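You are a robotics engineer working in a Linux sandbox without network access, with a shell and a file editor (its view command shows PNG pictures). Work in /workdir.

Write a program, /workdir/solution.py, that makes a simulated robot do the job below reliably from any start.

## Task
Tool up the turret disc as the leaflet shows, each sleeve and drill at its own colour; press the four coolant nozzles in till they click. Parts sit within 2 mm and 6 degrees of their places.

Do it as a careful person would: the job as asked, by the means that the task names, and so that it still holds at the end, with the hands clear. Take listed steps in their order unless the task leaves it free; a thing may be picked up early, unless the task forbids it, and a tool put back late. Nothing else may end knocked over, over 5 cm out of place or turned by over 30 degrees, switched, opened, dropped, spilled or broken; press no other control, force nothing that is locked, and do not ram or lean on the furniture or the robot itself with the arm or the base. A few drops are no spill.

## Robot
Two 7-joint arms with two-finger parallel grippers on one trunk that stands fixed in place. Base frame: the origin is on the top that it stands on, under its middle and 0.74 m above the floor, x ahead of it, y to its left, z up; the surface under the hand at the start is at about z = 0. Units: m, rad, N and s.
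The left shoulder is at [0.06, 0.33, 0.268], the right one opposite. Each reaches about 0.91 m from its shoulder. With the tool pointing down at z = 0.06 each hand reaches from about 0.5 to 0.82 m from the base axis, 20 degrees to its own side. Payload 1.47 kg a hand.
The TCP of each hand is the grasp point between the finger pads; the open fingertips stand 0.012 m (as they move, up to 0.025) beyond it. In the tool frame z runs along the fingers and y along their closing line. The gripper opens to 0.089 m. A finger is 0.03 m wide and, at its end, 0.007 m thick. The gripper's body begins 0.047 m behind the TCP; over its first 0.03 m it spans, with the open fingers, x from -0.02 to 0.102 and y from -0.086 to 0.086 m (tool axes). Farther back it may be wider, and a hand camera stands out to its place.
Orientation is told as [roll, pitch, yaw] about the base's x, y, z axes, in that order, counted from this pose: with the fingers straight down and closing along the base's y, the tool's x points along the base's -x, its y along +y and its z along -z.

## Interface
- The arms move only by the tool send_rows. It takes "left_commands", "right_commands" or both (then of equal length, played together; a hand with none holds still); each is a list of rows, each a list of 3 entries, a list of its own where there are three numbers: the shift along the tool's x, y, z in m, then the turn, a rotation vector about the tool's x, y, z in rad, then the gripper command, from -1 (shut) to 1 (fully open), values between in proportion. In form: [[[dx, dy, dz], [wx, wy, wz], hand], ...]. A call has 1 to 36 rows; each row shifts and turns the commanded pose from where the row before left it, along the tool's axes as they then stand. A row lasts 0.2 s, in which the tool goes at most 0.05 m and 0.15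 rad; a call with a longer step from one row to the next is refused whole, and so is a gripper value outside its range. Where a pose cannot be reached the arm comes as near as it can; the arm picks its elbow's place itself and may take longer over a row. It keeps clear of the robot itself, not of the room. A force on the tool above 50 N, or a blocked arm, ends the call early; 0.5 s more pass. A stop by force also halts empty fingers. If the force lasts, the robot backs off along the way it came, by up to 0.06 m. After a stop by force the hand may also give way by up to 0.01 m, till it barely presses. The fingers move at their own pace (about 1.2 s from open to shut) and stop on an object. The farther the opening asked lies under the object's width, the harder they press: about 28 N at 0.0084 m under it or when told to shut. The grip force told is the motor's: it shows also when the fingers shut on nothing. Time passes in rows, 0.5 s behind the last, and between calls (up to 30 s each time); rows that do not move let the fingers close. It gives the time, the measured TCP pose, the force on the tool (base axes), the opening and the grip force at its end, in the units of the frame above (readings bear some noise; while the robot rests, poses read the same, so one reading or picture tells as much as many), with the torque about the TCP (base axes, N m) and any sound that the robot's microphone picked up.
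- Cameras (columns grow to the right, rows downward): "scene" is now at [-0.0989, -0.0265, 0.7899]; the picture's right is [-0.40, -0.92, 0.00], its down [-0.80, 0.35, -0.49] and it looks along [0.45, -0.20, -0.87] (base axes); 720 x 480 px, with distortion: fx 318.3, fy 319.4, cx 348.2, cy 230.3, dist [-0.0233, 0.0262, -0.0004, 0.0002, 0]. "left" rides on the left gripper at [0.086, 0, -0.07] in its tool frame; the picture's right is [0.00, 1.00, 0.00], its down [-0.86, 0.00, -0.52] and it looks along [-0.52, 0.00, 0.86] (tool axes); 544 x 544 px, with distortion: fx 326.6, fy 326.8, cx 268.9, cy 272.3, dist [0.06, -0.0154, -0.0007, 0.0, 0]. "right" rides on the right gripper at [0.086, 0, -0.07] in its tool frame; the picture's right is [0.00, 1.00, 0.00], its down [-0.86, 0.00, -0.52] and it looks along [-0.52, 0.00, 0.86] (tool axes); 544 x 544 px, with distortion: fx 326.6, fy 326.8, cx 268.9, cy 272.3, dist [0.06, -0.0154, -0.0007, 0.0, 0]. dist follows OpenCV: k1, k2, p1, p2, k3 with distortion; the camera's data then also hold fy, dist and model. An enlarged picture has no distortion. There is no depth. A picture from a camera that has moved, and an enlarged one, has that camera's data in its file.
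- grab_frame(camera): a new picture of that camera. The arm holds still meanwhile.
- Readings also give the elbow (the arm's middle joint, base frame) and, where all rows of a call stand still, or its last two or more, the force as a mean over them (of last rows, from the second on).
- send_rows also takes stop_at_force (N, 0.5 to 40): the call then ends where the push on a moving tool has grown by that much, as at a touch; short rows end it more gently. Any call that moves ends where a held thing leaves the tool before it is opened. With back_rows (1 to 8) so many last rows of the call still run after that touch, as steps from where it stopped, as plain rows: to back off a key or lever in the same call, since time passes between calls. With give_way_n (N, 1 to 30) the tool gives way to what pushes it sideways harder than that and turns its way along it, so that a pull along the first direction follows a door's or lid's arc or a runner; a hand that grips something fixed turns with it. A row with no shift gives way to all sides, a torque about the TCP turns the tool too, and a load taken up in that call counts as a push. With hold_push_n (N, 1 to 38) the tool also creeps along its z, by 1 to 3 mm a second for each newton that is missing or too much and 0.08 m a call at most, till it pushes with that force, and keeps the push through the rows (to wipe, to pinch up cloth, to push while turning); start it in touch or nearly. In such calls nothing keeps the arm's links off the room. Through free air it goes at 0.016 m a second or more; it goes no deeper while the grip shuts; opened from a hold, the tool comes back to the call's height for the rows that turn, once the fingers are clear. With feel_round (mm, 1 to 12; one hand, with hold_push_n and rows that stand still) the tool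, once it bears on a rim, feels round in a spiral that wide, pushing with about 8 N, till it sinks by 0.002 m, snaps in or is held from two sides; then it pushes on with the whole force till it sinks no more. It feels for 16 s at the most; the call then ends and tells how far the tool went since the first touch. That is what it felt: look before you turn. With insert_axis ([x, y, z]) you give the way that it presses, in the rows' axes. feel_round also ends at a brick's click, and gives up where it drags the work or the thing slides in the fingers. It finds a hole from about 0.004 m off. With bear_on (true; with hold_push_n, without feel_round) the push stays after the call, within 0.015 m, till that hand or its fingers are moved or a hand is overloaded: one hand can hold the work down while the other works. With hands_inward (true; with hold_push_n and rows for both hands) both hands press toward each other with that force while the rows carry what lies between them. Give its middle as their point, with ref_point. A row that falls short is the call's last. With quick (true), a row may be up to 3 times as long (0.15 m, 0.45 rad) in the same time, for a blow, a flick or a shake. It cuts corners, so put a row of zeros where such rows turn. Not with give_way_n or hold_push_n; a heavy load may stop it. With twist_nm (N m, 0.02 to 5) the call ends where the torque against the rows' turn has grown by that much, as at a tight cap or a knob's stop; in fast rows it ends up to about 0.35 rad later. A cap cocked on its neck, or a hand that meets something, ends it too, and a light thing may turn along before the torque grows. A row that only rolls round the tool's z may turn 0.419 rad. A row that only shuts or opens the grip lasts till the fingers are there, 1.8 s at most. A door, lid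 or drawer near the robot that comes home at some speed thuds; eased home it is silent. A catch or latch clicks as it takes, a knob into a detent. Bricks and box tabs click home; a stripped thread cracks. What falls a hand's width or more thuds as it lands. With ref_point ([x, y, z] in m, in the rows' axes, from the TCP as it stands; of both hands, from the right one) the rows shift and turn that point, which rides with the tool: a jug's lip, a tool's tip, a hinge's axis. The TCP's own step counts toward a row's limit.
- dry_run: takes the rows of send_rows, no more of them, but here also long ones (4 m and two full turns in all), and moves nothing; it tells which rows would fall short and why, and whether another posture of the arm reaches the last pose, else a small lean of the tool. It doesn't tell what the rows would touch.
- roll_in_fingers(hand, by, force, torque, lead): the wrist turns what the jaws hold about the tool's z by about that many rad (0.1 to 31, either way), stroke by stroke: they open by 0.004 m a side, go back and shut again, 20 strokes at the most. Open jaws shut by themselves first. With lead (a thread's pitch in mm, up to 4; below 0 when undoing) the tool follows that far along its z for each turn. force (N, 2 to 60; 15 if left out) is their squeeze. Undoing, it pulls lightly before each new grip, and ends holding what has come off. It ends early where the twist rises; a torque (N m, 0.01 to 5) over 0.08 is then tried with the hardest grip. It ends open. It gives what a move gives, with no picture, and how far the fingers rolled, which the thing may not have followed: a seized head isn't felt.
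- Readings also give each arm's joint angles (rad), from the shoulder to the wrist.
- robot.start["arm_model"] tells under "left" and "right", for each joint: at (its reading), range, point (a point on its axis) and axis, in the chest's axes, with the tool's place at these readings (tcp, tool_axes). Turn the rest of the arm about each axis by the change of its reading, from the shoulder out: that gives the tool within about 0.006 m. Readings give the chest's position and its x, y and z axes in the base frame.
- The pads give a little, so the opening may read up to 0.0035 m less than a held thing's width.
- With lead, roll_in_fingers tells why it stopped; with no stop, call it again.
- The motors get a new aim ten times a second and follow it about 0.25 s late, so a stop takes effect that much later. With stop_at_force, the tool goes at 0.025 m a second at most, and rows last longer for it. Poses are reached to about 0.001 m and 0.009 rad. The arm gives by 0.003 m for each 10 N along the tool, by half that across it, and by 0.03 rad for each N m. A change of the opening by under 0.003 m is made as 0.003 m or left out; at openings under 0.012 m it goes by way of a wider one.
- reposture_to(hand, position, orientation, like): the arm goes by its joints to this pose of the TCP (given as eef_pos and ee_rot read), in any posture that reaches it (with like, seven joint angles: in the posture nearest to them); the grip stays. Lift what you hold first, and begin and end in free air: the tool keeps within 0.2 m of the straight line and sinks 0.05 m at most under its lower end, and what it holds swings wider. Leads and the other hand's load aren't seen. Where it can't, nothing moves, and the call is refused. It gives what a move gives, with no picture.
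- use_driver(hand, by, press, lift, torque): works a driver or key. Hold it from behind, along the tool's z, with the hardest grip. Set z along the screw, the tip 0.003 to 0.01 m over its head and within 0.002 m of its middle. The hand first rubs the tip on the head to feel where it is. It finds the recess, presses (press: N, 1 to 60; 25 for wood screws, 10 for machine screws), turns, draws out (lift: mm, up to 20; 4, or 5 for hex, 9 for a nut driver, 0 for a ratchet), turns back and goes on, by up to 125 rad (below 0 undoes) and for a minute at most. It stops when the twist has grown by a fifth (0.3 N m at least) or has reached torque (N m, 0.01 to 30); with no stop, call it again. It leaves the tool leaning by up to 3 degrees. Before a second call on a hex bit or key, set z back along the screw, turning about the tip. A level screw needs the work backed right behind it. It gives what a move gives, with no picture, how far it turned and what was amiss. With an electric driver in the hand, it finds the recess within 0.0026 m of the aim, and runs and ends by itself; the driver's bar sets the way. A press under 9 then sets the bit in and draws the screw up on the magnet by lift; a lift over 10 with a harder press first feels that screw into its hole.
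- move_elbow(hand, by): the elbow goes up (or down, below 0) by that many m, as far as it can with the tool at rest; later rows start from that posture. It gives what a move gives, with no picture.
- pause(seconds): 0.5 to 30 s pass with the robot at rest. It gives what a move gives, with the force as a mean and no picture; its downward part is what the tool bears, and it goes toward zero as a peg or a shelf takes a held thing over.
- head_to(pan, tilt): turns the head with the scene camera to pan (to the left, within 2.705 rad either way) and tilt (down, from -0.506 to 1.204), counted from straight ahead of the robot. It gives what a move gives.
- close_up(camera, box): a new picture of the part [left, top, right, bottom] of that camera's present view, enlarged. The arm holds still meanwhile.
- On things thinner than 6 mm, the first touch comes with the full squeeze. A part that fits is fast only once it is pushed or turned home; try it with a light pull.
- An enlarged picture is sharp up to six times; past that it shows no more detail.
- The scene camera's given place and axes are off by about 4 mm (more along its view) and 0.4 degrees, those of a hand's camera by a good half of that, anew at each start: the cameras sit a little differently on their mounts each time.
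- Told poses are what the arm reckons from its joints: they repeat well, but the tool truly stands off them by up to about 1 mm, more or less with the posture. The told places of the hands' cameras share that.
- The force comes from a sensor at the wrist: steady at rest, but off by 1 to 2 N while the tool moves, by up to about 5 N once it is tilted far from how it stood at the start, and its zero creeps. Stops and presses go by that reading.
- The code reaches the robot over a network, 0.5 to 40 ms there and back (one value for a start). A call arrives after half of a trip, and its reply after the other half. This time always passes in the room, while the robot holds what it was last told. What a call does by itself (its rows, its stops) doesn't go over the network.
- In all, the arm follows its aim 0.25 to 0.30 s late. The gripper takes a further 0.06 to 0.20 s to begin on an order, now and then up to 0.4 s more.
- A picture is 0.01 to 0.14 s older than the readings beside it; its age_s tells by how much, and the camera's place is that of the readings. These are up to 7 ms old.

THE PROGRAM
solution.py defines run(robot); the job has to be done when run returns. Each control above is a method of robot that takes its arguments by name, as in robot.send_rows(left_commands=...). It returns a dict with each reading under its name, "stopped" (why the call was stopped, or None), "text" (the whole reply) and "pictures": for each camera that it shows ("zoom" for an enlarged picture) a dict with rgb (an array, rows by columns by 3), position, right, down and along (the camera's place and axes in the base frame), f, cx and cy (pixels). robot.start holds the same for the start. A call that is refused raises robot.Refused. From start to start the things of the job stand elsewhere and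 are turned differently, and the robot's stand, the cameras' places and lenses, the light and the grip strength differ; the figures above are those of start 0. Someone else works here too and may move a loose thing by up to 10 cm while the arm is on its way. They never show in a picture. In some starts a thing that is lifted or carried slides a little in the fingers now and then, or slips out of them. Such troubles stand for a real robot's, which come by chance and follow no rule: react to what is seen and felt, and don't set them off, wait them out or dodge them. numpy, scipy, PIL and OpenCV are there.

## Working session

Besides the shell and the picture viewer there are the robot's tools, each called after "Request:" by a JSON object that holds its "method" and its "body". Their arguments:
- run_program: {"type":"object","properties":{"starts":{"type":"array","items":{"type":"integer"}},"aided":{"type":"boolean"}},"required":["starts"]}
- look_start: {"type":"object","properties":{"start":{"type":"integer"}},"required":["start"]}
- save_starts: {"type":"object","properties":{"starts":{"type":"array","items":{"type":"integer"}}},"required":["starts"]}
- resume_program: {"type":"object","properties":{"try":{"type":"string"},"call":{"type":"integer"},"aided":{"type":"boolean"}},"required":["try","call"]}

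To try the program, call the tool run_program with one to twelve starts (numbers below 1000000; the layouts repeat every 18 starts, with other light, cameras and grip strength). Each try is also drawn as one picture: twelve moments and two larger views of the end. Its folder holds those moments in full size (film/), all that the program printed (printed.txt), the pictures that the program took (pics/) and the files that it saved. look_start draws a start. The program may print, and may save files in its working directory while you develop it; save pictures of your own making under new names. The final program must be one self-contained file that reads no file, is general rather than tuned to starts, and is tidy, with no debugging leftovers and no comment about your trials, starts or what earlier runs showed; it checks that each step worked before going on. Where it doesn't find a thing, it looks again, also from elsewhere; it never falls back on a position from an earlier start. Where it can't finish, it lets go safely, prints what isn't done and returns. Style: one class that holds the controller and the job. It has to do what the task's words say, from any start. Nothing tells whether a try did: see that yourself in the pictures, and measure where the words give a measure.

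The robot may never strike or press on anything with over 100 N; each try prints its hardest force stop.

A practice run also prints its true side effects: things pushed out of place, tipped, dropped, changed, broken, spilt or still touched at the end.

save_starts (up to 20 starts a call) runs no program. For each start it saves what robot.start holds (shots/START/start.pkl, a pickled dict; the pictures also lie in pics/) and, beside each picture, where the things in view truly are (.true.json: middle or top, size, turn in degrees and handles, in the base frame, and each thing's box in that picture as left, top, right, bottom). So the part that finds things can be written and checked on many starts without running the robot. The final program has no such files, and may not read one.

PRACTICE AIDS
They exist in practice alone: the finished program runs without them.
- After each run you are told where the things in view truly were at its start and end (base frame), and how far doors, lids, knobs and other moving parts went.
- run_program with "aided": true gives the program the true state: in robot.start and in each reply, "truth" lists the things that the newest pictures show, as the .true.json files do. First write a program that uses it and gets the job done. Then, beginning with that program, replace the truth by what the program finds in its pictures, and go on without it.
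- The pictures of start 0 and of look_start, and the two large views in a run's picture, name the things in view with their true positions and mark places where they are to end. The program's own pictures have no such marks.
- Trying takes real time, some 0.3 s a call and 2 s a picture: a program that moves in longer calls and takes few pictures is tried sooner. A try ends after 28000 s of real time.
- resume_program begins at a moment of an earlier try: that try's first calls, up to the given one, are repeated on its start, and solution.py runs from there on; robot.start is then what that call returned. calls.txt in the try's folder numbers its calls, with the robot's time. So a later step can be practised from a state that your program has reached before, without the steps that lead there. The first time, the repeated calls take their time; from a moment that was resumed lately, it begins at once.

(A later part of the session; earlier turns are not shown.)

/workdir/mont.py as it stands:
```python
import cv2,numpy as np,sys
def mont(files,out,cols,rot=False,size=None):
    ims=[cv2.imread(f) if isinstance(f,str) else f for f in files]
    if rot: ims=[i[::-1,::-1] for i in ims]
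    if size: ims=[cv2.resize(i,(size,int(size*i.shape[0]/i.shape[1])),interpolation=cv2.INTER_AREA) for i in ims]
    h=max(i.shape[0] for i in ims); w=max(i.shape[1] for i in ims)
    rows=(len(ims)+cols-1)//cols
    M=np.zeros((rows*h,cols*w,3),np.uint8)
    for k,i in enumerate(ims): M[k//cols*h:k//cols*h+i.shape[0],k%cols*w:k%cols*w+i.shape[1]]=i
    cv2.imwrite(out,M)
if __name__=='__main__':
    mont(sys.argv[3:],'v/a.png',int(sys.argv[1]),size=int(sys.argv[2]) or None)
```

```bash
cd /workdir && python3 show.py 021_start10 57_1 58_0 59r 59_0 61r 65r && cp v/a.png v/b.png;  python3 show.py 021_start7 28r 29r 30r 31r 32r; grep -n -A16 "===== boring" runs/021_start10/log.txt | tail -17 | cut -c1-150; grep -n -A26 "===== nozzle" runs/021_start7/log.txt | tail -27 | cut -c1-150
```

```text
235:[383s c301 v55] ===== boring holder right [ 0.78  0.39  0.08  3.91 -0.  ] [ 0.66  0.28  0.11  4.84 -0.  ]
236-[387s c304 v56] fit gold carrier 531 0.83 [-0.17  0.16  0.1   0.87 -1.7  -0.81]
237-[387s c304 v56] fit boring holder 422 0.87 [-0.06 -0.03  0.    0.01  0.   -0.11]
238-[390s c306 v56] down None [-0.2  0.1 -0.1] [-0.2  -0.35 -0.2  -0.01  0.   -0.65]
239-[391s c307 v56] shut 0.0389 27.9 [-0.8 -0.1  0.4] [-0.3  -0.25 -0.3  -2.01  0.01 -0.65]
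240-[396s c311 v57] fit disc 246 0.65 [-0.24 -0.68  0.47 -1.24  1.28 -2.12]
241-[396s c312 v58] fit boring holder 323 0.18 [-1.57 -0.01 -0.7  -0.09 47.96 -7.43]
242-[396s c312 v58] fit boring holder 326 0.16 [ 0.92 -0.15 -2.37 -0.03 49.69  1.78]
243-[396s c312 v58] fit boring holder 326 0.21 [  2.69  -0.18  -0.98  -0.24 -33.11  -4.5 ]
244-[396s c312 v58] fit boring holder 328 0.16 [ -1.79  -0.01  -1.03   0.33 -43.79 -21.87]
245-[396s c312 v58] fit boring holder 350 0.13 [  2.25  -0.3    1.85   0.1  -29.3   23.07]
246-[396s c312 v58] fit boring holder 364 0.12 [  0.7    0.01   1.8    0.52  39.48 -21.8 ]
247-[396s c312 v58] fit boring holder 286 0.24 [ 0.87  0.25 -2.72  0.09 38.26 11.21]
248-[396s c312 v58] held 0.19 [-0.  0.  0.  0.  0.  0.]
249-[400s c314 v58] lower stopped in row 5 (ri [-0.6 -0.4 -2.5] [ -0.1   -0.01 -35.18   2.    -2.01  -3.01]
250-[400s c315 v58] press [ 0.  -0.3 -0.1] [1.2 1.3 4.6] False
251-[401s c316 v58] press [-0.2 -0.1  0. ] [ 1.8 -0.1  9.1] False
109:[191s c144 v26] ===== nozzle right [-0.53  0.53  0.05  5.14 -0.  ] [ 0.42  0.36  0.1   5.07 -0.  ]
110-[196s c147 v27] fit rack 464 0.8 [ 0.2  -0.18 -0.4   0.6   2.41 -1.76]
111-[196s c147 v27] fit nozzle 164 0.86 [ 0.09  0.    0.   -0.    0.   -0.  ]
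112-[199s c149 v27] down None [-0.2  0.5 -0.4] [ 0.28  0.3   0.04 -2.    4.    0.74]
113-[200s c150 v27] shut 0.0148 28.0 [-0.1  0.4 -0.3] [ 0.28  0.3   0.04 -2.    4.    0.74]
114-[207s c154 v28] fit disc 599 0.81 [-0.16 -0.43  0.1  -0.61  0.6   0.34]
115-[207s c155 v29] fit nozzle 110 0.78 [ 0.29 -0.06 -0.37 -0.03 -1.19  0.  ]
116-[207s c155 v29] held 0.78 [-0.3  0.1  0.4 -0.6 -1.  -0. ]
117-[210s c157 v29] lower stopped in row 8 (ri [0.  1.  0.3] [ 0.01  0.33 -6.58  5.97  1.82  1.51]
118-[211s c158 v29] press [-0.1 -0.1  0. ] [-0.9  0.5  3.6] False
119-[212s c159 v29] press [-0.3 -0.2 -0.5] [-0.3 -0.3  6.6] False
120-[213s c160 v29] press [ 0.1 -0.3 -1.1] [-2.2 -1.  10.9] False
121-[214s c161 v29] press [ 0.1 -0.4 -1.5] [-3.3 -0.5 15.1] False
122-[215s c162 v29] press [-0.1 -0.4 -1.6] [-1.6 -0.7 16.6] False
123-[216s c164 v30] fit nozzle 110 0.81 [-0.    0.    0.02 -0.22  1.42 -0.  ]
124-[216s c164 v30] held 0.81 [ 0.   0.  -0.   0.9  1.1  0. ]
125-[216s c164 v30] proud 5.4
126-[222s c168 v30] lower None [-0.2  0.4 -0.1] [-0.13  0.11  5.81  2.   -2.   -1.87]
127-[223s c169 v30] press [-0.8 -0.4 -2.2] [ 0.2  0.2 -0.3] False
128-[224s c170 v30] press [-0.2  0.6 -4.4] [ 0.3  0.2 -0.5] False
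129-[225s c171 v30] press [ 0.1  0.2 -5.3] [0.5 1.2 2.6] False
130-[226s c172 v30] press [ 0.5  0.4 -5.3] [-0.1  1.5  5.7] False
131-[227s c173 v30] press [ 0.8  0.6 -5.3] [0.2 0.8 9.1] False
132-[228s c174 v30] press [ 1.1  0.7 -5.4] [ 0.9  1.1 14. ] False
133-[229s c175 v30] press [ 1.3  0.8 -5.5] [ 1.1  2.4 16.8] False
134-[230s c176 v30] press [ 1.8  1.  -5.7] [ 2.1  1.8 19.7] False
135-[231s c177 v30] press [ 2.5  1.3 -6.1] [ 3.1  1.9 22.7] FalseTraceback (most recent call last):
  File "/workdir/show.py", line 33, in <module>
    j,view,things,st=load(sys.argv[1],tag)
                     ~~~~^^^^^^^^^^^^^^^^^
  File "/workdir/show.py", line 15, in load
    st=pickle.load(open(f'{d}/fits/{int(n):03d}_{k}.pkl','rb'))
                   ~~~~^^^^^^^^^^^^^^^^^^^^^^^^^^^^^^^^^^^^^^^
FileNotFoundError: [Errno 2] No such file or directory: 'runs/021_start10/fits/057_1.pkl'
```

View /workdir/v/b.png

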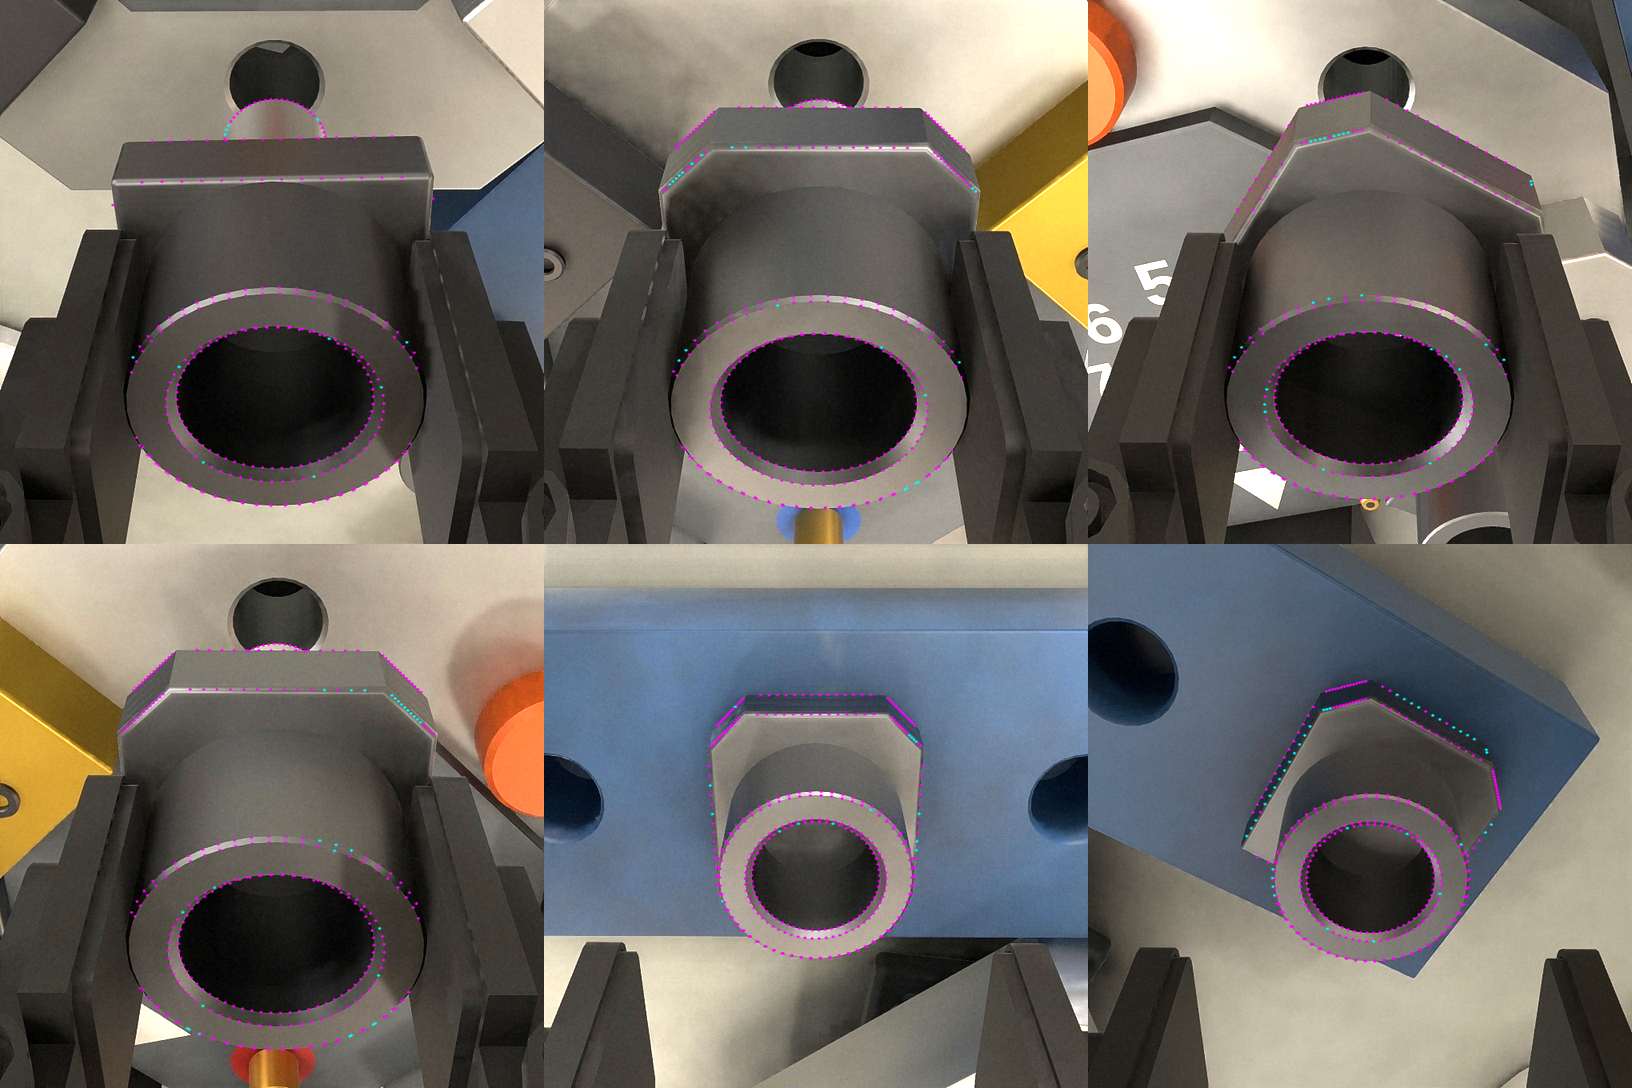

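View /workdir/v/a.png

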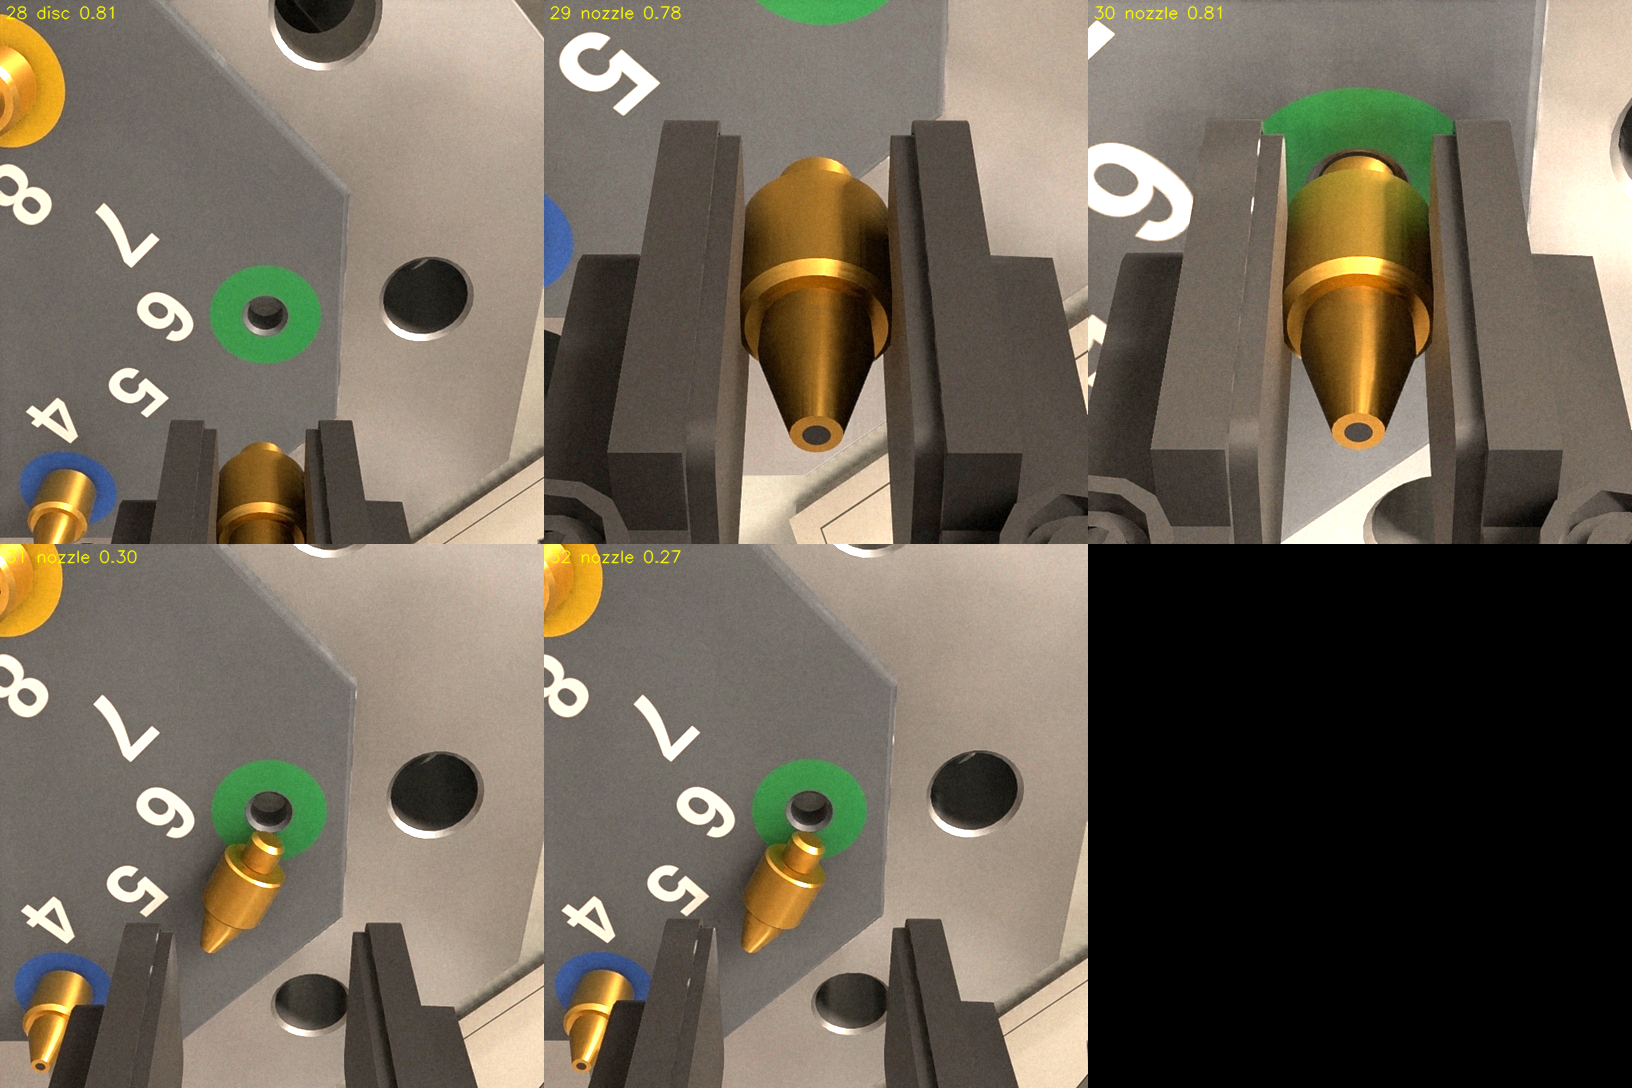

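```bash
cd /workdir && cat > t_noz.py <<'E'
import re,glob,sys,numpy as np
for d in sorted(glob.glob('runs/%s*'%sys.argv[1])):
    cur=None
    for l in open(d+'/log.txt'):
        body=l.split('] ',1)[1] if '] ' in l else l
        if body.startswith('====='):
            if cur: print(cur)
            cur=None
            if sys.argv[2] in body: cur=d[-7:]+' '+body.split('[')[2][:11]+' |'
        elif cur:
            nums=[np.array(x.split(),float) for x in re.findall(r'\[([-0-9. e]+)\]',body)]
            if body.startswith('lower'): z0=-nums[-1][2]; cur+=f' L{z0:.1f}:'; 
            elif body.startswith('press'): cur+=f' {z0+nums[0][2]:.1f}/{nums[1][2]:.0f}'+(f'({np.hypot(*nums[1][:2]):.0f})' if np.hypot(*nums[1][:2])>2 else '')+('*' if 'True' in body else '')
            elif body.startswith('proud'): cur+=' P'+body.split()[1]
    if cur: print(cur)
E
python3 t_noz.py 021 nozzle | cut -c1-230
```

```text
start10  0.28  0.26 | L6.7: 6.7/3 6.3/7 5.5/11 5.1/15 4.5/16 P4.5 L3.5: 3.4/3 3.3/7 3.1/11 2.8/15 2.6/18 2.2/22 1.7/24 -0.7/2*
start10  0.53  0.29 | L6.4: 6.4/4 6.1/8 5.6/12 5.4/14 4.5/18 P4.5 L3.5: 3.2/3 3.2/7 3.1/10 3.2/14 3.0/18 2.4/21 -0.8/20*
start10 0.22 0.34 0 | L6.3: 6.4/4 5.9/8 5.6/11 5.2/16(4) P5.1 L4.5: 4.4/3 4.3/7 4.2/10 4.0/14 3.6/17 2.6/18 2.1/21 1.8/25 1.4/27 -1.3/29*
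start10 0.42 0.36 0 | L7.0: 6.8/4(2) 6.5/7 6.2/11(3) 5.8/15(2) 5.8/17(2) P5.9 L5.0: 5.3/3 5.1/6 5.0/10 4.5/13 4.5/16 3.1/18 3.0/21 2.5/25(2) -0.2/1*
start11 0.28 0.26 0 | L6.2: 6.2/4 5.8/8 5.2/12 4.5/14 3.9/17 P3.9 L4.0: 3.9/3 3.8/7 3.6/11 3.5/14 3.4/18 2.9/21 -0.1/20*
start11  0.53  0.29 | L5.8: 5.8/3 5.5/7 5.3/11 4.9/15(3) 3.9/17 P4.0 L4.2: 4.1/3 3.8/7 3.7/10 3.6/14 3.4/17 3.3/20 2.5/24 -0.5/24*
start11 0.22 0.34 0 | L5.8: 5.8/4 5.5/7 5.5/11 5.1/14 4.0/16 P4.0 L4.2: 4.1/3 4.0/6 3.9/10 3.9/13 3.7/16 3.5/19 3.1/22 2.6/26 -0.2/0*
start11  0.42  0.36 | L4.9: 4.9/3 4.9/9(2) 4.8/11 4.0/14 3.5/16 P3.5 L3.7: 3.6/3 3.4/6 3.5/9 3.3/13 3.0/16 -0.2/15*
start12  0.28  0.26 | L6.0: 6.0/4 5.7/7 5.4/12(2) 4.2/14 3.8/17(2) P3.8 L3.5: 3.5/3 3.3/7 3.2/10 3.1/14 3.0/17 -0.4/15*
start12  0.53  0.29 | L7.5: 7.0/3 6.4/6 5.8/10(2) 5.7/12 5.3/15 4.4/19(3) L4.5: 4.5/5(2) 4.5/8 4.4/12 4.3/18(3) P4.3 L4.0: 3.9/3 3.7/7 3.6/10 3.5/14 3.3/16 3.1/20 2.6/24 -0.1/2*
start12  0.22  0.34 | L5.3: 5.3/3 5.3/9(3) 4.4/11(2) 3.8/12(2) 2.0/13 0.4/13* P0.3 L0.0: -0.1/3* -0.1/7* -0.3/11* -0.4/14*
start12 0.42 0.36 0 | L5.5: 5.5/3 5.4/9(2) 5.1/12 4.3/14 3.8/16(2) P3.8 L3.7: 3.6/3 3.5/6 3.2/9 3.0/12 2.7/16 -0.3/15*
start13  0.28  0.26 | L5.9: 5.9/5(3) 5.8/9(2) 4.9/11 4.4/14 3.6/17(3) P3.6 L3.6: 3.5/3 3.3/7 3.2/10 3.1/14 0.2/13*
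start13  0.53  0.29 | L6.0: 6.0/4(2) 5.7/8 5.6/11 4.5/14 3.8/18(2) P3.8 L4.0: 3.9/3 3.7/7 3.6/10 3.6/14 3.5/17 3.1/21 0.0/20*
start13 0.22 0.34 0 | L5.2: 5.2/4 5.1/9(2) 4.9/11 4.4/13 3.2/16 P3.2 L3.9: 3.7/3 3.6/6 3.4/10 3.2/14 2.9/17 -0.2/15*
start13 0.42 0.36 0 | L5.6: 5.6/5(2) 5.5/8 5.2/11 4.1/12 3.7/16 0.3/13* P0.2 L0.4: 0.3/3* 0.2/7* 0.1/11* -0.0/16(2)*
_start2  0.28  0.26 | L5.8: 5.8/5(3) 5.8/10(3) 5.4/12 4.3/15(2) 3.8/18 P3.8 L3.7: 3.6/3 3.5/8 3.3/11 3.2/14 3.1/18 0.3/1*
_start2  0.53  0.29 | L5.0: 5.0/3 5.0/9(3) 4.6/12(3) 4.2/14 3.5/17(2) P3.5 L3.2: 3.1/3 2.9/7 2.8/11 2.7/15 2.6/18 -0.7/16*
_start2 0.22 0.34 0 | L6.4: 6.4/5(2) 6.0/8 5.9/11(2) 5.5/15 5.4/16 P5.6 L7.0: 6.9/3 6.2/6 5.5/8 5.3/12 4.9/16 3.7/17 3.5/20 3.1/23 2.6/26 -0.3/26(2)*
_start2  0.42  0.36 | L5.7: 5.7/5 5.7/9(2) 5.3/11 4.6/14(2) 4.1/16 P4.1 L3.6: 3.5/3 3.4/7 3.2/10 3.1/13 3.4/17 -0.1/16*
_start3 0.28 0.26 0 | L6.1: 6.1/3 5.8/8 5.5/11 4.2/15(2) 3.9/17 P3.9 L4.9: 4.8/3 4.6/7 4.5/11 4.4/14 4.4/18 4.0/21 3.5/24 0.8/2*
_start3 0.53 0.29 0 | L6.7: 6.2/5(2) 5.7/8 5.4/11 4.2/14(3) 3.9/18 P3.9 L4.7: 4.6/3 4.4/7 4.3/11 4.2/15 4.0/19 0.8/17*
_start3 0.22 0.34 0 | L5.1: 5.1/5(2) 4.8/8 4.1/11 3.2/14 2.4/14 -0.1/14* P-0.1 L0.8: 0.7/3* 0.5/8* 0.5/11* 0.4/15*
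_start3 0.42 0.36 0 | L4.9: 4.9/4(2) 4.9/8 4.0/11 3.5/15(3) 1.3/15 -0.0/16* P-0.0 L0.7: 0.6/3* 0.4/7* 0.4/11* 0.3/15*
_start4 0.28 0.26 0 | L6.4: 6.4/3 5.9/7 5.6/11 5.3/14(2) 4.2/16 P4.2 L3.7: 3.7/3 3.5/7 3.4/11 3.2/14 3.2/17 2.8/21 2.5/24 -0.8/3(5)*
_start4  0.53  0.29 | L5.5: 5.5/6(3) 5.1/8(2) 4.4/11 3.7/13 1.7/14 0.4/14(3)* P0.3 L0.2: 0.1/3* -0.1/7* -0.2/12* -0.3/14*
_start4 0.22 0.34 0 | L6.3: 6.3/4 6.0/7 5.6/10 4.7/14 4.4/16 3.3/19(3) L3.3: 3.3/3 3.3/8 3.3/11 3.3/18(3) P3.3 L3.4: 3.4/3 3.2/7 3.1/10 3.0/13 3.0/16 2.9/19 2.3/22 -0.5/22*
_start4  0.42  0.36 | L5.7: 5.7/4 5.6/7 5.0/11(2) 4.0/13 3.5/16 -0.0/13* P-0.0 L-0.2: -0.3/3* -0.5/8* -0.6/11* -0.6/15*
_start6  0.28  0.26 | L6.6: 6.5/5(2) 6.1/7 5.7/11 5.2/16(4) 5.1/17(2) P5.0 L4.5: 4.5/3 4.4/7 4.2/10 4.2/14 3.2/16 2.8/20 2.6/22 2.3/25(2) -1.0/24*
_start6  0.53  0.29 | L5.6: 5.6/3(2) 5.6/10 4.7/12 4.2/15(2) 3.5/19(2) P3.5 L3.0: 2.9/2 2.8/6 2.6/10 2.1/12 -0.0/12*
_start6 0.22 0.34 0 | L7.6: 6.8/3 6.3/5 5.6/9(2) 5.4/11 5.1/15 4.2/17 L4.2: 4.2/4(2) 4.2/8 4.2/11(3) 4.1/18(4) P4.1 L3.5: 3.4/2 3.5/6 3.4/10 3.3/12 3.0/15 2.7/19 2.5/22 -0.9/22*
_start6 0.42 0.36 0 | L8.5: 7.1/3 6.4/6(2) 5.9/9(2) 5.5/13(2) 5.3/16(3) 5.0/19(3) L5.1: 5.1/4(2) 5.1/8 5.1/13(2) 5.1/17(3) P5.6 L5.3: 5.4/3 5.3/8 5.1/11 4.9/14 4.7/18 3.7/20 3.1/23 2.9/25(2) 2.5/28 -0.5/28*
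_start7 0.28 0.26 0 | L5.6: 5.6/5 5.4/9(2) 4.3/11 3.8/14 1.4/13* 0.2/16* P0.1 L0.3: 0.2/3* -0.0/8* -0.1/12(2)* -0.1/15*
_start7  0.53  0.29 | L5.1: 5.1/4 4.8/9(3) 4.2/10 3.3/13 1.2/11* -0.1/15(2)* P-0.1 L0.2: 0.0/4* 0.0/7* -0.2/12(2)* -0.2/16(2)*
_start7  0.22  0.33 | L5.1: 5.2/2 5.1/9 4.4/11 3.8/13 3.1/17 P3.1 L3.2: 3.1/3 2.9/7 2.8/10 2.0/13 -0.5/14*
_start7  0.42  0.36 | L6.6: 6.6/4 6.1/7 5.5/11(2) 5.1/15(3) 5.0/17 P5.4 L-5.8: -8.0/-0 -10.2/-0 -11.1/3 -11.1/6 -11.1/9 -11.2/14 -11.3/17(3) -11.5/20(3) -11.9/23(4) -12.0/26(4) -12.1/28(6) -12.5/30(8) -12.6/34(8) -12.7/38(7) -12.7
_start8 0.28 0.26 0 | L6.3: 6.2/3 5.7/7 5.3/11 4.8/16(3) P5.2 L6.5: 6.4/3 6.0/6 5.5/9 4.9/12 4.7/16 3.4/18 3.1/20(2) 2.8/24(3) 2.5/27(3) -0.3/28*
_start8 0.53 0.29 0 | L5.8: 5.8/4 5.5/8 5.0/12(2) 3.9/14 3.2/18 P3.3 L3.5: 3.4/2 3.4/7 3.4/11 3.2/16 2.8/20 0.0/18*
_start8 0.22 0.34 0 | L5.7: 5.7/4(2) 5.6/9(2) 4.7/11(2) 4.1/14 3.5/17(3) P3.5 L3.5: 3.4/3 3.2/7 3.1/10 2.8/14 2.6/17 -0.2/17*
_start8 0.42 0.36 0 | L6.0: 6.0/5(2) 5.8/9(2) 5.5/12 4.4/15(3) 4.0/18(2) P4.0 L4.1: 4.0/3 3.9/7 3.8/10 3.5/14 3.2/17 3.1/20 0.2/1*
_start9 0.28 0.26 0 | L6.6: 6.6/3 5.9/6 5.5/11(2) 5.3/14 4.1/15 2.8/19 L2.8: 2.8/4 2.8/7 2.8/12 2.7/18 P2.7 L4.2: 4.1/3 4.0/7 3.9/10 3.8/14 3.2/20 3.0/21 2.7/24 -0.3/24(3)*
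_start9  0.53  0.29 | L5.4: 5.4/5 5.2/8(2) 4.1/10 3.4/13 1.3/11* 0.0/14* P-0.0 L0.3: 0.2/3* 0.1/6* 0.0/12(3)* -0.1/15(2)*
_start9  0.22  0.34 | L5.6: 5.7/3 5.5/8 5.3/11 5.1/14 4.0/16 3.2/20(2) P3.2 L3.5: 3.4/3 3.2/6 3.1/10 3.0/13 3.2/16 3.1/19 2.7/22 -0.4/22*
_start9 0.42 0.36 0 | L6.0: 5.9/3 5.5/6 5.3/11(2) 5.0/14 3.7/16 3.4/18 P3.4 L3.7: 3.6/2 3.5/6 3.4/9 3.3/13 3.1/16 2.7/20 -0.4/20*
```

```bash
cd /workdir && cat show.py; ls runs/021_start11/fits | tail -5; ls runs/021_start13/fits | tail -12; ./lg 021_start13 | tail -12 | cut -c1-200; ./lg 021_start11 | tail -6 | cut -c1-200; ls runs/021_start13/pics | tail -4; ls runs/021_start11/pics | tail -3; sed -n '/^16[0-8] /p' runs/021_start7/replies.txt | cut -c1-150
```

```text
"""python3 show.py RUN N[_k] ... : draws the fitted edges on the saved views -> v/a.png"""
import sys, pickle, glob, cv2, numpy as np, importlib
import job
from job import *
from mont import mont
class J(TurretJob):
    def __init__(s):
        s.shapes={**part_shapes(), **fixture_shapes()}; s.fixtures={}; s.parts=[]; s.held=None; s.verbose=True
    def note(s,*w):
        if s.verbose: print(*w)
def load(run,tag):
    d=glob.glob(f'runs/{run}*')[0] if not run.startswith('runs') else run
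    n,_,k=tag.partition('_'); 
    if k=='': k=sorted(glob.glob(f'{d}/fits/{int(n):03d}_*.pkl'))[-1][-5]
    st=pickle.load(open(f'{d}/fits/{int(n):03d}_{k}.pkl','rb'))
    j=J(); view=Record(**st['view']); view.rgb=cv2.imread(f'{d}/fits/{int(n):03d}.jpg')[:,:,::-1].astype(np.float32)
    view.image=cv2.GaussianBlur(view.rgb,(0,0),0.7)*(120/max(np.percentile(view.rgb,75),20))
    j.parts=[Record(name=nm,shape=j.shapes[nm],pose=p,on=None) for nm,p in st['things']]
    things=[j.parts[i] for i in st['idx']]
    return j,view,things,st
def draw(j,view,things,scale=1.5,dots=True):
    im=cv2.resize(np.clip(view.rgb[:,:,::-1]*min(2.0,170/np.percentile(view.rgb,85)),0,255).astype(np.uint8),None,fx=scale,fy=scale,interpolation=cv2.INTER_CUBIC)
    if dots:
        e=j.edges_in(view,things)
        for u,v in (project(view,e[:,:3])+0.5)*scale-0.5:
            cv2.circle(im,(int(u*16),int(v*16)),14,(255,0,255),-1,cv2.LINE_AA,4)
    return im
if __name__=='__main__':
    args=sys.argv[2:]; scale=1.4 if len(args)<=2 else 1.0
    ims=[]
    for tag in args:
        raw=tag.endswith('r'); tag=tag.rstrip('r')
        j,view,things,st=load(sys.argv[1],tag)
        for t,p in zip(things,st['after']): t.pose=p
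        im=draw(j,view,things,scale,not raw); cv2.putText(im,f"{tag} {things[0].name} {st['r']:.2f}",(5,18),0,0.55,(0,255,255),1,cv2.LINE_AA); ims.append(im)
    mont(ims,'v/a.png',min(len(ims),2 if len(ims) in (2,4) else 3))
072.jpg
072_0.pkl
072_1.pkl
074.jpg
074_0.pkl
058_0.pkl
058_1.pkl
059.jpg
059_0.pkl
060.jpg
060_0.pkl
061.jpg
061_0.pkl
061_1.pkl
062.jpg
062_0.pkl
062_1.pkl
[418s c336 v60] fit boring holder 320 0.91 [-0.04 -0.03  0.12 -0.64 -1.79 -2.9 ]
[418s c336 v60] held 0.91 [-0.1  0.  -0.1 -0.7  1.8  2.9]
[424s c338 v60] lower stopped in row 16 (r [-0.2  0.1 -2.9] [-0.11 -0.06  0.08  1.36  4.2  -2.55]
[424s c338 v60] proud -0.1
[426s c341 v61] fit disc 824 0.77 [-0.09 -0.2   0.01 -0.33  8.3  -3.51]
[426s c341 v61] fit boring holder 421 0.87 [-0.02  0.08 -0.27  0.19  4.42  1.37]
[426s c341 v61] sits 0.87 [-0.   0.1 -0.3  0.2  4.4  1.4]
[426s c342 v61] ===== boring holder right [-0.58  0.18  0.08  2.89 -0.  ] [ 0.13  0.36  0.11  2.76 -0.  ]
[433s c345 v62] fit orange carrier 543 0.8 [-0.42 -0.17  0.16  0.62 -3.37 -0.27]
[433s c345 v62] fit boring holder 430 0.84 [-0.16 -0.03  0.   -0.    0.01 13.8 ]
[436s c347 v62] down out of reach [-0.1  0.3 -0.1] [  0.3   -0.04 -22.34   4.     2.01   1.9 ]
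[436s c347 v62] real time 491.6470124721527 cpu 26.277857241
[515s c397 v72] shut 0.0339 28.0 [ 0.7 -0.5  0.7] [ 0.04 -0.02  0.18  2.    2.    0.77]
[517s c398 v72] DROP yellow sleeve tool [ 0.4105 -0.5858  0.1137] home [ 0.40985913 -0.58609714  0.02746485] stopped in row 8 (right hand): the held thing left the tool; the commanded pose is now the 
[517s c399 v73] SLIP yellow sleeve [ 0.4105 -0.5858  0.1137]
[517s c400 v73] ===== yellow sleeve right [-0.63  0.43  0.05  1.86  0.  ] [ 0.66  0.29  0.13  1.7  -0.  ]
[520s c403 v74] fit rack 336 0.29 [ 1.38 -0.8   1.47 -0.09  0.18  1.58]
[520s c403 v74] real time 605.0724549293518 cpu 31.252301603
381_zoom.json
381_zoom.png
385_zoom.json
385_zoom.png
442_zoom.png
446_zoom.json
446_zoom.png
160 send_rows right {'right_commands': 2} 213.0 [0.3876, -0.1832, 0.1095] [0.007, 0.003, -0.787] F [-2.2, 0.0, 11.2] w 0.0148 28.2 j [-0.159, -0.211, 
161 send_rows right {'right_commands': 2} 214.0 [0.3876, -0.1833, 0.1091] [0.009, 0.003, -0.787] F [-3.3, 0.5, 15.4] w 0.0148 28.1 j [-0.159, -0.211, 
162 send_rows right {'right_commands': 2} 214.9 [0.3874, -0.1833, 0.109] [0.012, 0.0, -0.787] F [-1.6, 0.3, 16.9] w 0.0148 27.6 j [-0.157, -0.215, 0.5
163 send_rows right {'right_commands': 3} 216.0 [0.3877, -0.1834, 0.1094] [0.005, 0.009, -0.785] F [-0.6, 3.6, 0.9] w 0.0148 28.2 j [-0.157, -0.208, 0
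165 send_rows right {'right_commands': 1} 217.3 [0.3868, -0.1839, 0.1084] [0.005, 0.0, -0.786] F [-0.4, 0.4, -0.1] w 0.027 0.1 j [-0.157, -0.211, 0.58
166 send_rows right {'right_commands': 3} 218.4 [0.3873, -0.1836, 0.1434] [-0.002, -0.002, -0.785] F [0.0, 0.5, -0.5] w 0.027 0.2 j [-0.138, -0.295, 0
167 send_rows right {'right_commands': 1} 219.8 [0.3873, -0.1836, 0.1433] [-0.002, -0.002, -0.785] F [0.1, 0.5, -0.5] w 0.0 23.2 j [-0.138, -0.295, 0.
168 send_rows right {'right_commands': 9, 'stop_at_force': 3} 222.1 [0.3874, -0.1831, 0.1219] [-0.002, -0.002, -0.787] F [-0.2, 0.4, -0.1] w 0.0 23.2 
```

```bash
cd /workdir && tail -5 runs/021_start13/replies.txt | cut -c1-700; echo; tail -5 runs/021_start3/replies.txt | cut -c1-700; python3 - <<'E'
import cv2
from mont import mont
ims=[cv2.imread(f'runs/021_start10/fits/{n:03d}.jpg') for n in (56,57,58,59)]+[cv2.imread('runs/021_start11/pics/442_zoom.png'),cv2.imread('runs/021_start11/pics/446_zoom.png')]
mont(ims,'v/a.png',3)
E
```

```text
342 dry_run right {'right_commands': 32} None None None F None w None None j None None ['every row is in reach']
343 dry_run right {'right_commands': 25} None None None F None w None None j None None ['every row is in reach']
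344 send_rows right {'right_commands': 27} 433.1 [0.2083, -0.4277, 0.1454] [-0.002, -0.002, 2.311] F [0.0, 0.4, 0.0] w 0.0504 0.0 j [-0.585, -1.154, 0.0, 3.068, 0.003, 1.229, 0.244] None []
346 send_rows right {'right_commands': 3} 434.6 [0.2089, -0.428, 0.1027] [-0.002, 0.002, 2.32] F [0.2, 0.4, -0.2] w 0.0504 0.1 j [-0.81, -1.11, 0.335, 3.161, 0.34, 1.091, 0.002] None []
347 send_rows right {'right_commands': 6, 'stop_at_force': 8} 435.6 [0.2087, -0.4279, 0.1008] [-0.004, 0.002, 2.32] F [-0.1, 0.3, -0.1] w 0.0504 0.1 j [-0.864, -1.122, 0.414, 3.161, 0.421, 1.103, -0.052] None ["right hand out of reach, approached as far as the arm can: row 2 (row 2: the arm would meet the robot's body; short by 0.005 m and 0.0 rad)"]

254 dry_run right {'right_commands': 32} None None None F None w None None j None None ['every row is in reach']
255 dry_run right {'right_commands': 7} None None None F None w None None j None None ['every row is in reach']
256 send_rows right {'right_commands': 9} 332.6 [0.2207, -0.4222, 0.1319] [-0.003, -0.002, 1.761] F [0.1, 0.1, -0.4] w 0.0528 0.1 j [-1.096, -1.248, 0.634, 3.047, 0.621, 1.326, 0.34] None ['stops so far: 1, the hardest at 50 N']
258 send_rows right {'right_commands': 3} 334.6 [0.2206, -0.4215, 0.0925] [0.002, 0.0, 1.752] F [0.1, -0.2, -0.2] w 0.0528 0.0 j [-0.785, -1.023, 0.41, 3.157, 0.414, 1.011, 0.599] None ['stops so far: 1, the hardest at 50 N']
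259 send_rows right {'right_commands': 7, 'stop_at_force': 8} 335.5 [0.2214, -0.4215, 0.0892] [0.002, 0.0, 1.752] F [0.1, -0.2, -0.3] w 0.0528 0.0 j [-0.782, -1.007, 0.415, 3.161, 0.419, 0.99, 0.599] None ["right hand out of reach, approached as far as the arm can: row 2 (row 2: the arm would meet the robot's body; short by 0.004 m and 0.0 rad)", 'stops so far: 1, the hardest at 50 N']
```

View /workdir/v/a.png

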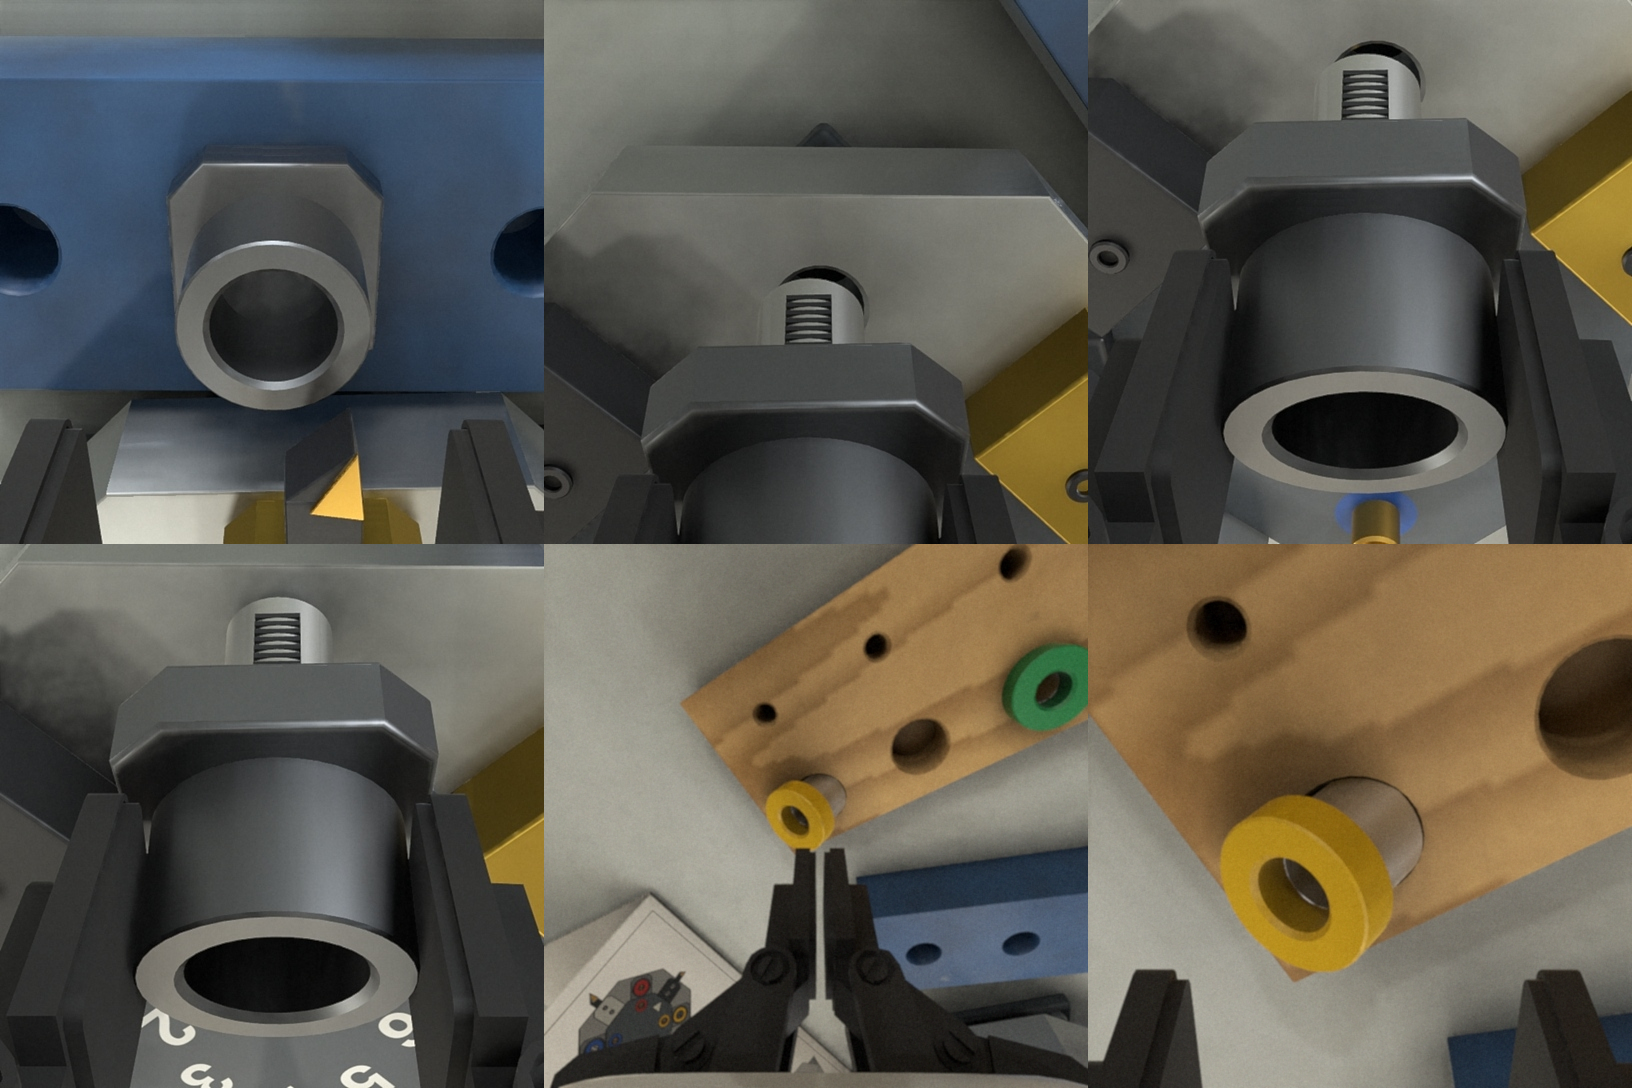

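```bash
cd /workdir && grep -v dry_run runs/021_start1/replies.txt | cut -c1-260; grep "spot" runs/021_start1/log.txt | awk '{print $3,$5,$6,$7,$8,$9,$10,$11,$12}' | paste - - - - - | cut -c1-260
```

```text
1 send_rows right {'right_commands': 6} 1.8 [0.6102, -0.3299, 0.3499] [0.0, 0.0, 0.0] F [0.1, 0.0, -0.1] w 0.0888 0.1 j [-0.806, 0.463, 1.117, 1.337, -0.414, 1.587, -2.883] None []
2 send_rows right {'right_commands': 16} 5.5 [0.2378, -0.6076, 0.3799] [0.0, 0.0, -2.002] F [0.2, 0.0, 0.2] w 0.0888 0.0 j [-1.758, -0.586, 0.515, 2.049, 0.276, 1.614, -2.445] None []
3 send_rows left {'left_commands': 9} 7.9 [0.407, 0.0928, 0.46] [0.002, 0.202, 0.97] F [-0.4, -0.3, -0.2] w 0.0888 0.1 j [0.548, -0.093, -0.066, 1.48, 0.199, 1.777, -1.653] None []
5 send_rows left {'left_commands': 19} 14.2 [0.2376, 0.6081, 0.3805] [0.002, 0.0, 2.569] F [0.0, -0.3, -0.1] w 0.0888 0.1 j [-0.173, -0.607, -0.559, 2.044, -0.307, 1.63, -1.236] None []
6 send_rows right {'right_commands': 27} 20.1 [0.321, -0.6594, 0.46] [-0.002, 0.201, 0.67] F [-0.1, 0.0, -0.4] w 0.0888 0.1 j [-2.801, -0.939, 0.955, 1.428, 0.721, 2.026, 0.881] None []
8 send_rows right {'right_commands': 10} 24.6 [0.4775, -0.371, 0.4598] [-0.002, 0.204, 1.473] F [0.1, -0.4, -0.3] w 0.0888 0.1 j [-2.152, -1.1, 0.824, 1.405, 0.894, 2.168, 0.756] None []
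10 send_rows right {'right_commands': 10} 29.1 [0.3814, -0.059, 0.4603] [-0.003, 0.203, 2.272] F [0.2, -0.4, 0.3] w 0.0888 0.0 j [-1.511, -1.223, 0.679, 1.377, 1.058, 2.318, 0.658] None []
12 send_rows right {'right_commands': 6} 32.8 [0.2799, -0.2099, 0.4596] [0.0, 0.199, 2.074] F [0.1, -0.1, 0.2] w 0.0888 0.0 j [-1.415, -1.339, 0.442, 1.829, 0.648, 2.297, 0.321] None []
14 send_rows right {'right_commands': 8} 37.3 [0.2898, -0.4272, 0.4606] [0.004, 0.202, 1.169] F [0.2, 0.0, -0.2] w 0.0888 0.1 j [-1.951, -1.159, 0.545, 1.871, 0.503, 2.096, 0.623] None []
16 send_rows right {'right_commands': 12} 42.5 [0.5705, -0.2266, 0.4599] [0.004, 0.195, 1.772] F [0.1, -0.2, 0.0] w 0.0888 0.1 j [-2.196, -0.922, 1.176, 0.881, 0.998, 2.157, 1.049] None []
18 send_rows right {'right_commands': 18} 48.9 [0.2376, -0.6072, 0.3808] [0.0, -0.002, 0.573] F [0.0, 0.1, 0.3] w 0.0888 0.1 j [-2.515, -1.005, 0.775, 1.991, 0.677, 1.911, 0.798] None []
19 send_rows left {'left_commands': 18} 53.1 [0.2218, 0.077, 0.4597] [0.0, 0.195, 0.572] F [-0.2, -0.3, -0.2] w 0.0888 0.0 j [0.682, -0.483, 0.094, 1.824, 0.243, 1.836, -1.745] None []
21 send_rows left {'left_commands': 13} 58.4 [0.4779, 0.3719, 0.4601] [-0.003, 0.202, 1.667] F [-0.1, -0.2, -0.3] w 0.0888 0.1 j [0.23, -0.11, -0.412, 1.491, 0.162, 1.763, -1.621] None []
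23 send_rows left {'left_commands': 10} 63.1 [0.3207, 0.658, 0.4609] [0.002, 0.201, 2.473] F [-0.1, -0.2, -0.3] w 0.0888 0.1 j [-0.138, -0.143, -0.782, 1.485, 0.103, 1.763, -1.566] None []
26 send_rows left {'left_commands': 32} 73.5 [0.3737, -0.0815, 0.297] [-0.002, -0.004, -2.307] F [0.0, 0.1, 0.0] w 0.0888 0.1 j [0.721, 0.134, 0.213, 1.682, -0.024, 1.328, 1.773] None []
29 send_rows left {'left_commands': 36} 81.6 [0.33, -0.1191, 0.2991] [-0.004, 0.298, -0.396] F [0.0, -0.2, -0.2] w 0.0888 0.1 j [0.661, 0.415, 0.394, 1.302, 0.024, 1.689, -2.492] None []
v1] disc 0.39 [ 0.458 -0.164 0.733]  	v1] rack 0.57 [0.105 0.16 2.094]   	v1] block 0.69 [ 0.096 0.162 -0.838]  	v1] gold carrier 0.68 [0.232 0.023 2.094]  	v1] orange carrier 0.5 [ 0.45 -0.241 -0.838] 
v2] disc 0.34 [ 0.38 -0.309 2.932]  	v2] rack 0.85 [ 0.679 -0.304 -0.628]  	v2] block 0.57 [ 0.683 -0.319 2.723]  	v2] gold carrier 0.35 [ 0.646 -0.43 -2.094] 	v2] orange carrier 0.44 [ 0.444 -0.262 -0.838] 
v3] disc 0.43 [ 0.468 -0.221 1.152]  	v3] rack 0.89 [ 0.681 -0.295 -0.628]  	v3] block 0.58 [ 0.686 -0.309 2.723]  	v3] gold carrier 0.42 [ 0.493 -0.208 2.304] 	v3] orange carrier 0.67 [ 0.449 -0.248 -0.838] 
v4] disc 0.65 [ 0.337 -0.119 -2.304]  	v4] rack 0.56 [0.113 0.156 2.094]   	v4] block 0.64 [0.106 0.158 2.304]   	v4] gold carrier 0.62 [0.236 0.018 2.094]  	v4] orange carrier 0.81 [ 0.447 -0.239 -0.838] 
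v5] disc 0.61 [ 0.337 -0.121 -2.409]  	v5] rack 0.54 [0.112 0.15 2.094]   	v5] block 0.6 [0.105 0.151 2.304]   	v5] gold carrier 0.61 [0.238 0.016 2.199]  	v5] orange carrier 0.81 [ 0.449 -0.242 -0.838] 
v6] disc 0.55 [ 0.334 -0.126 -2.304]  	v6] rack 0.35 [ 0.681 -0.306 -0.733]  	v6] block 0.4 [ 0.678 -0.33 -0.628]  	v6] gold carrier 0.45 [ 0.49 -0.211 2.304] 	v6] orange carrier 0.73 [ 0.446 -0.251 -0.838] 
v7] disc 0.5 [ 0.339 -0.127 -2.409]  	v7] rack 0.91 [ 0.683 -0.294 -0.628]  	v7] block 0.58 [ 0.69 -0.296 -0.419]  	v7] gold carrier 0.44 [ 0.453 -0.247 -0.838] 	v7] orange carrier 0.69 [ 0.453 -0.247 -0.838] 
v8] disc 0.58 [ 0.332 -0.12 -2.304]  	v8] rack 0.59 [0.098 0.162 2.094]   	v8] block 0.77 [ 0.092 0.167 -0.838]  	v8] gold carrier 0.73 [0.235 0.019 2.094]  	v8] orange carrier 0.48 [ 0.441 -0.234 -0.942] 
v9] disc 0.35 [ 0.689 1.012 -2.723]  	v9] rack 0.37 [0.298 0.982 2.723]   	v9] block 0.34 [0.29 0.959 2.827]   	v9] gold carrier 0.26 [0.181 0.263 0.314]  	v9] orange carrier 0.31 [0.418 1.001 2.094]  
v10] disc 0.39 [0.343 1.13 2.304]   	v10] rack 0.41 [0.129 1.125 0.314]   	v10] block 0.48 [0.132 1.121 0.524]   	v10] gold carrier 0.27 [0.336 0.564 0.838]  	v10] orange carrier 0.32 [ 0.34 0.56 -2.304] 
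```

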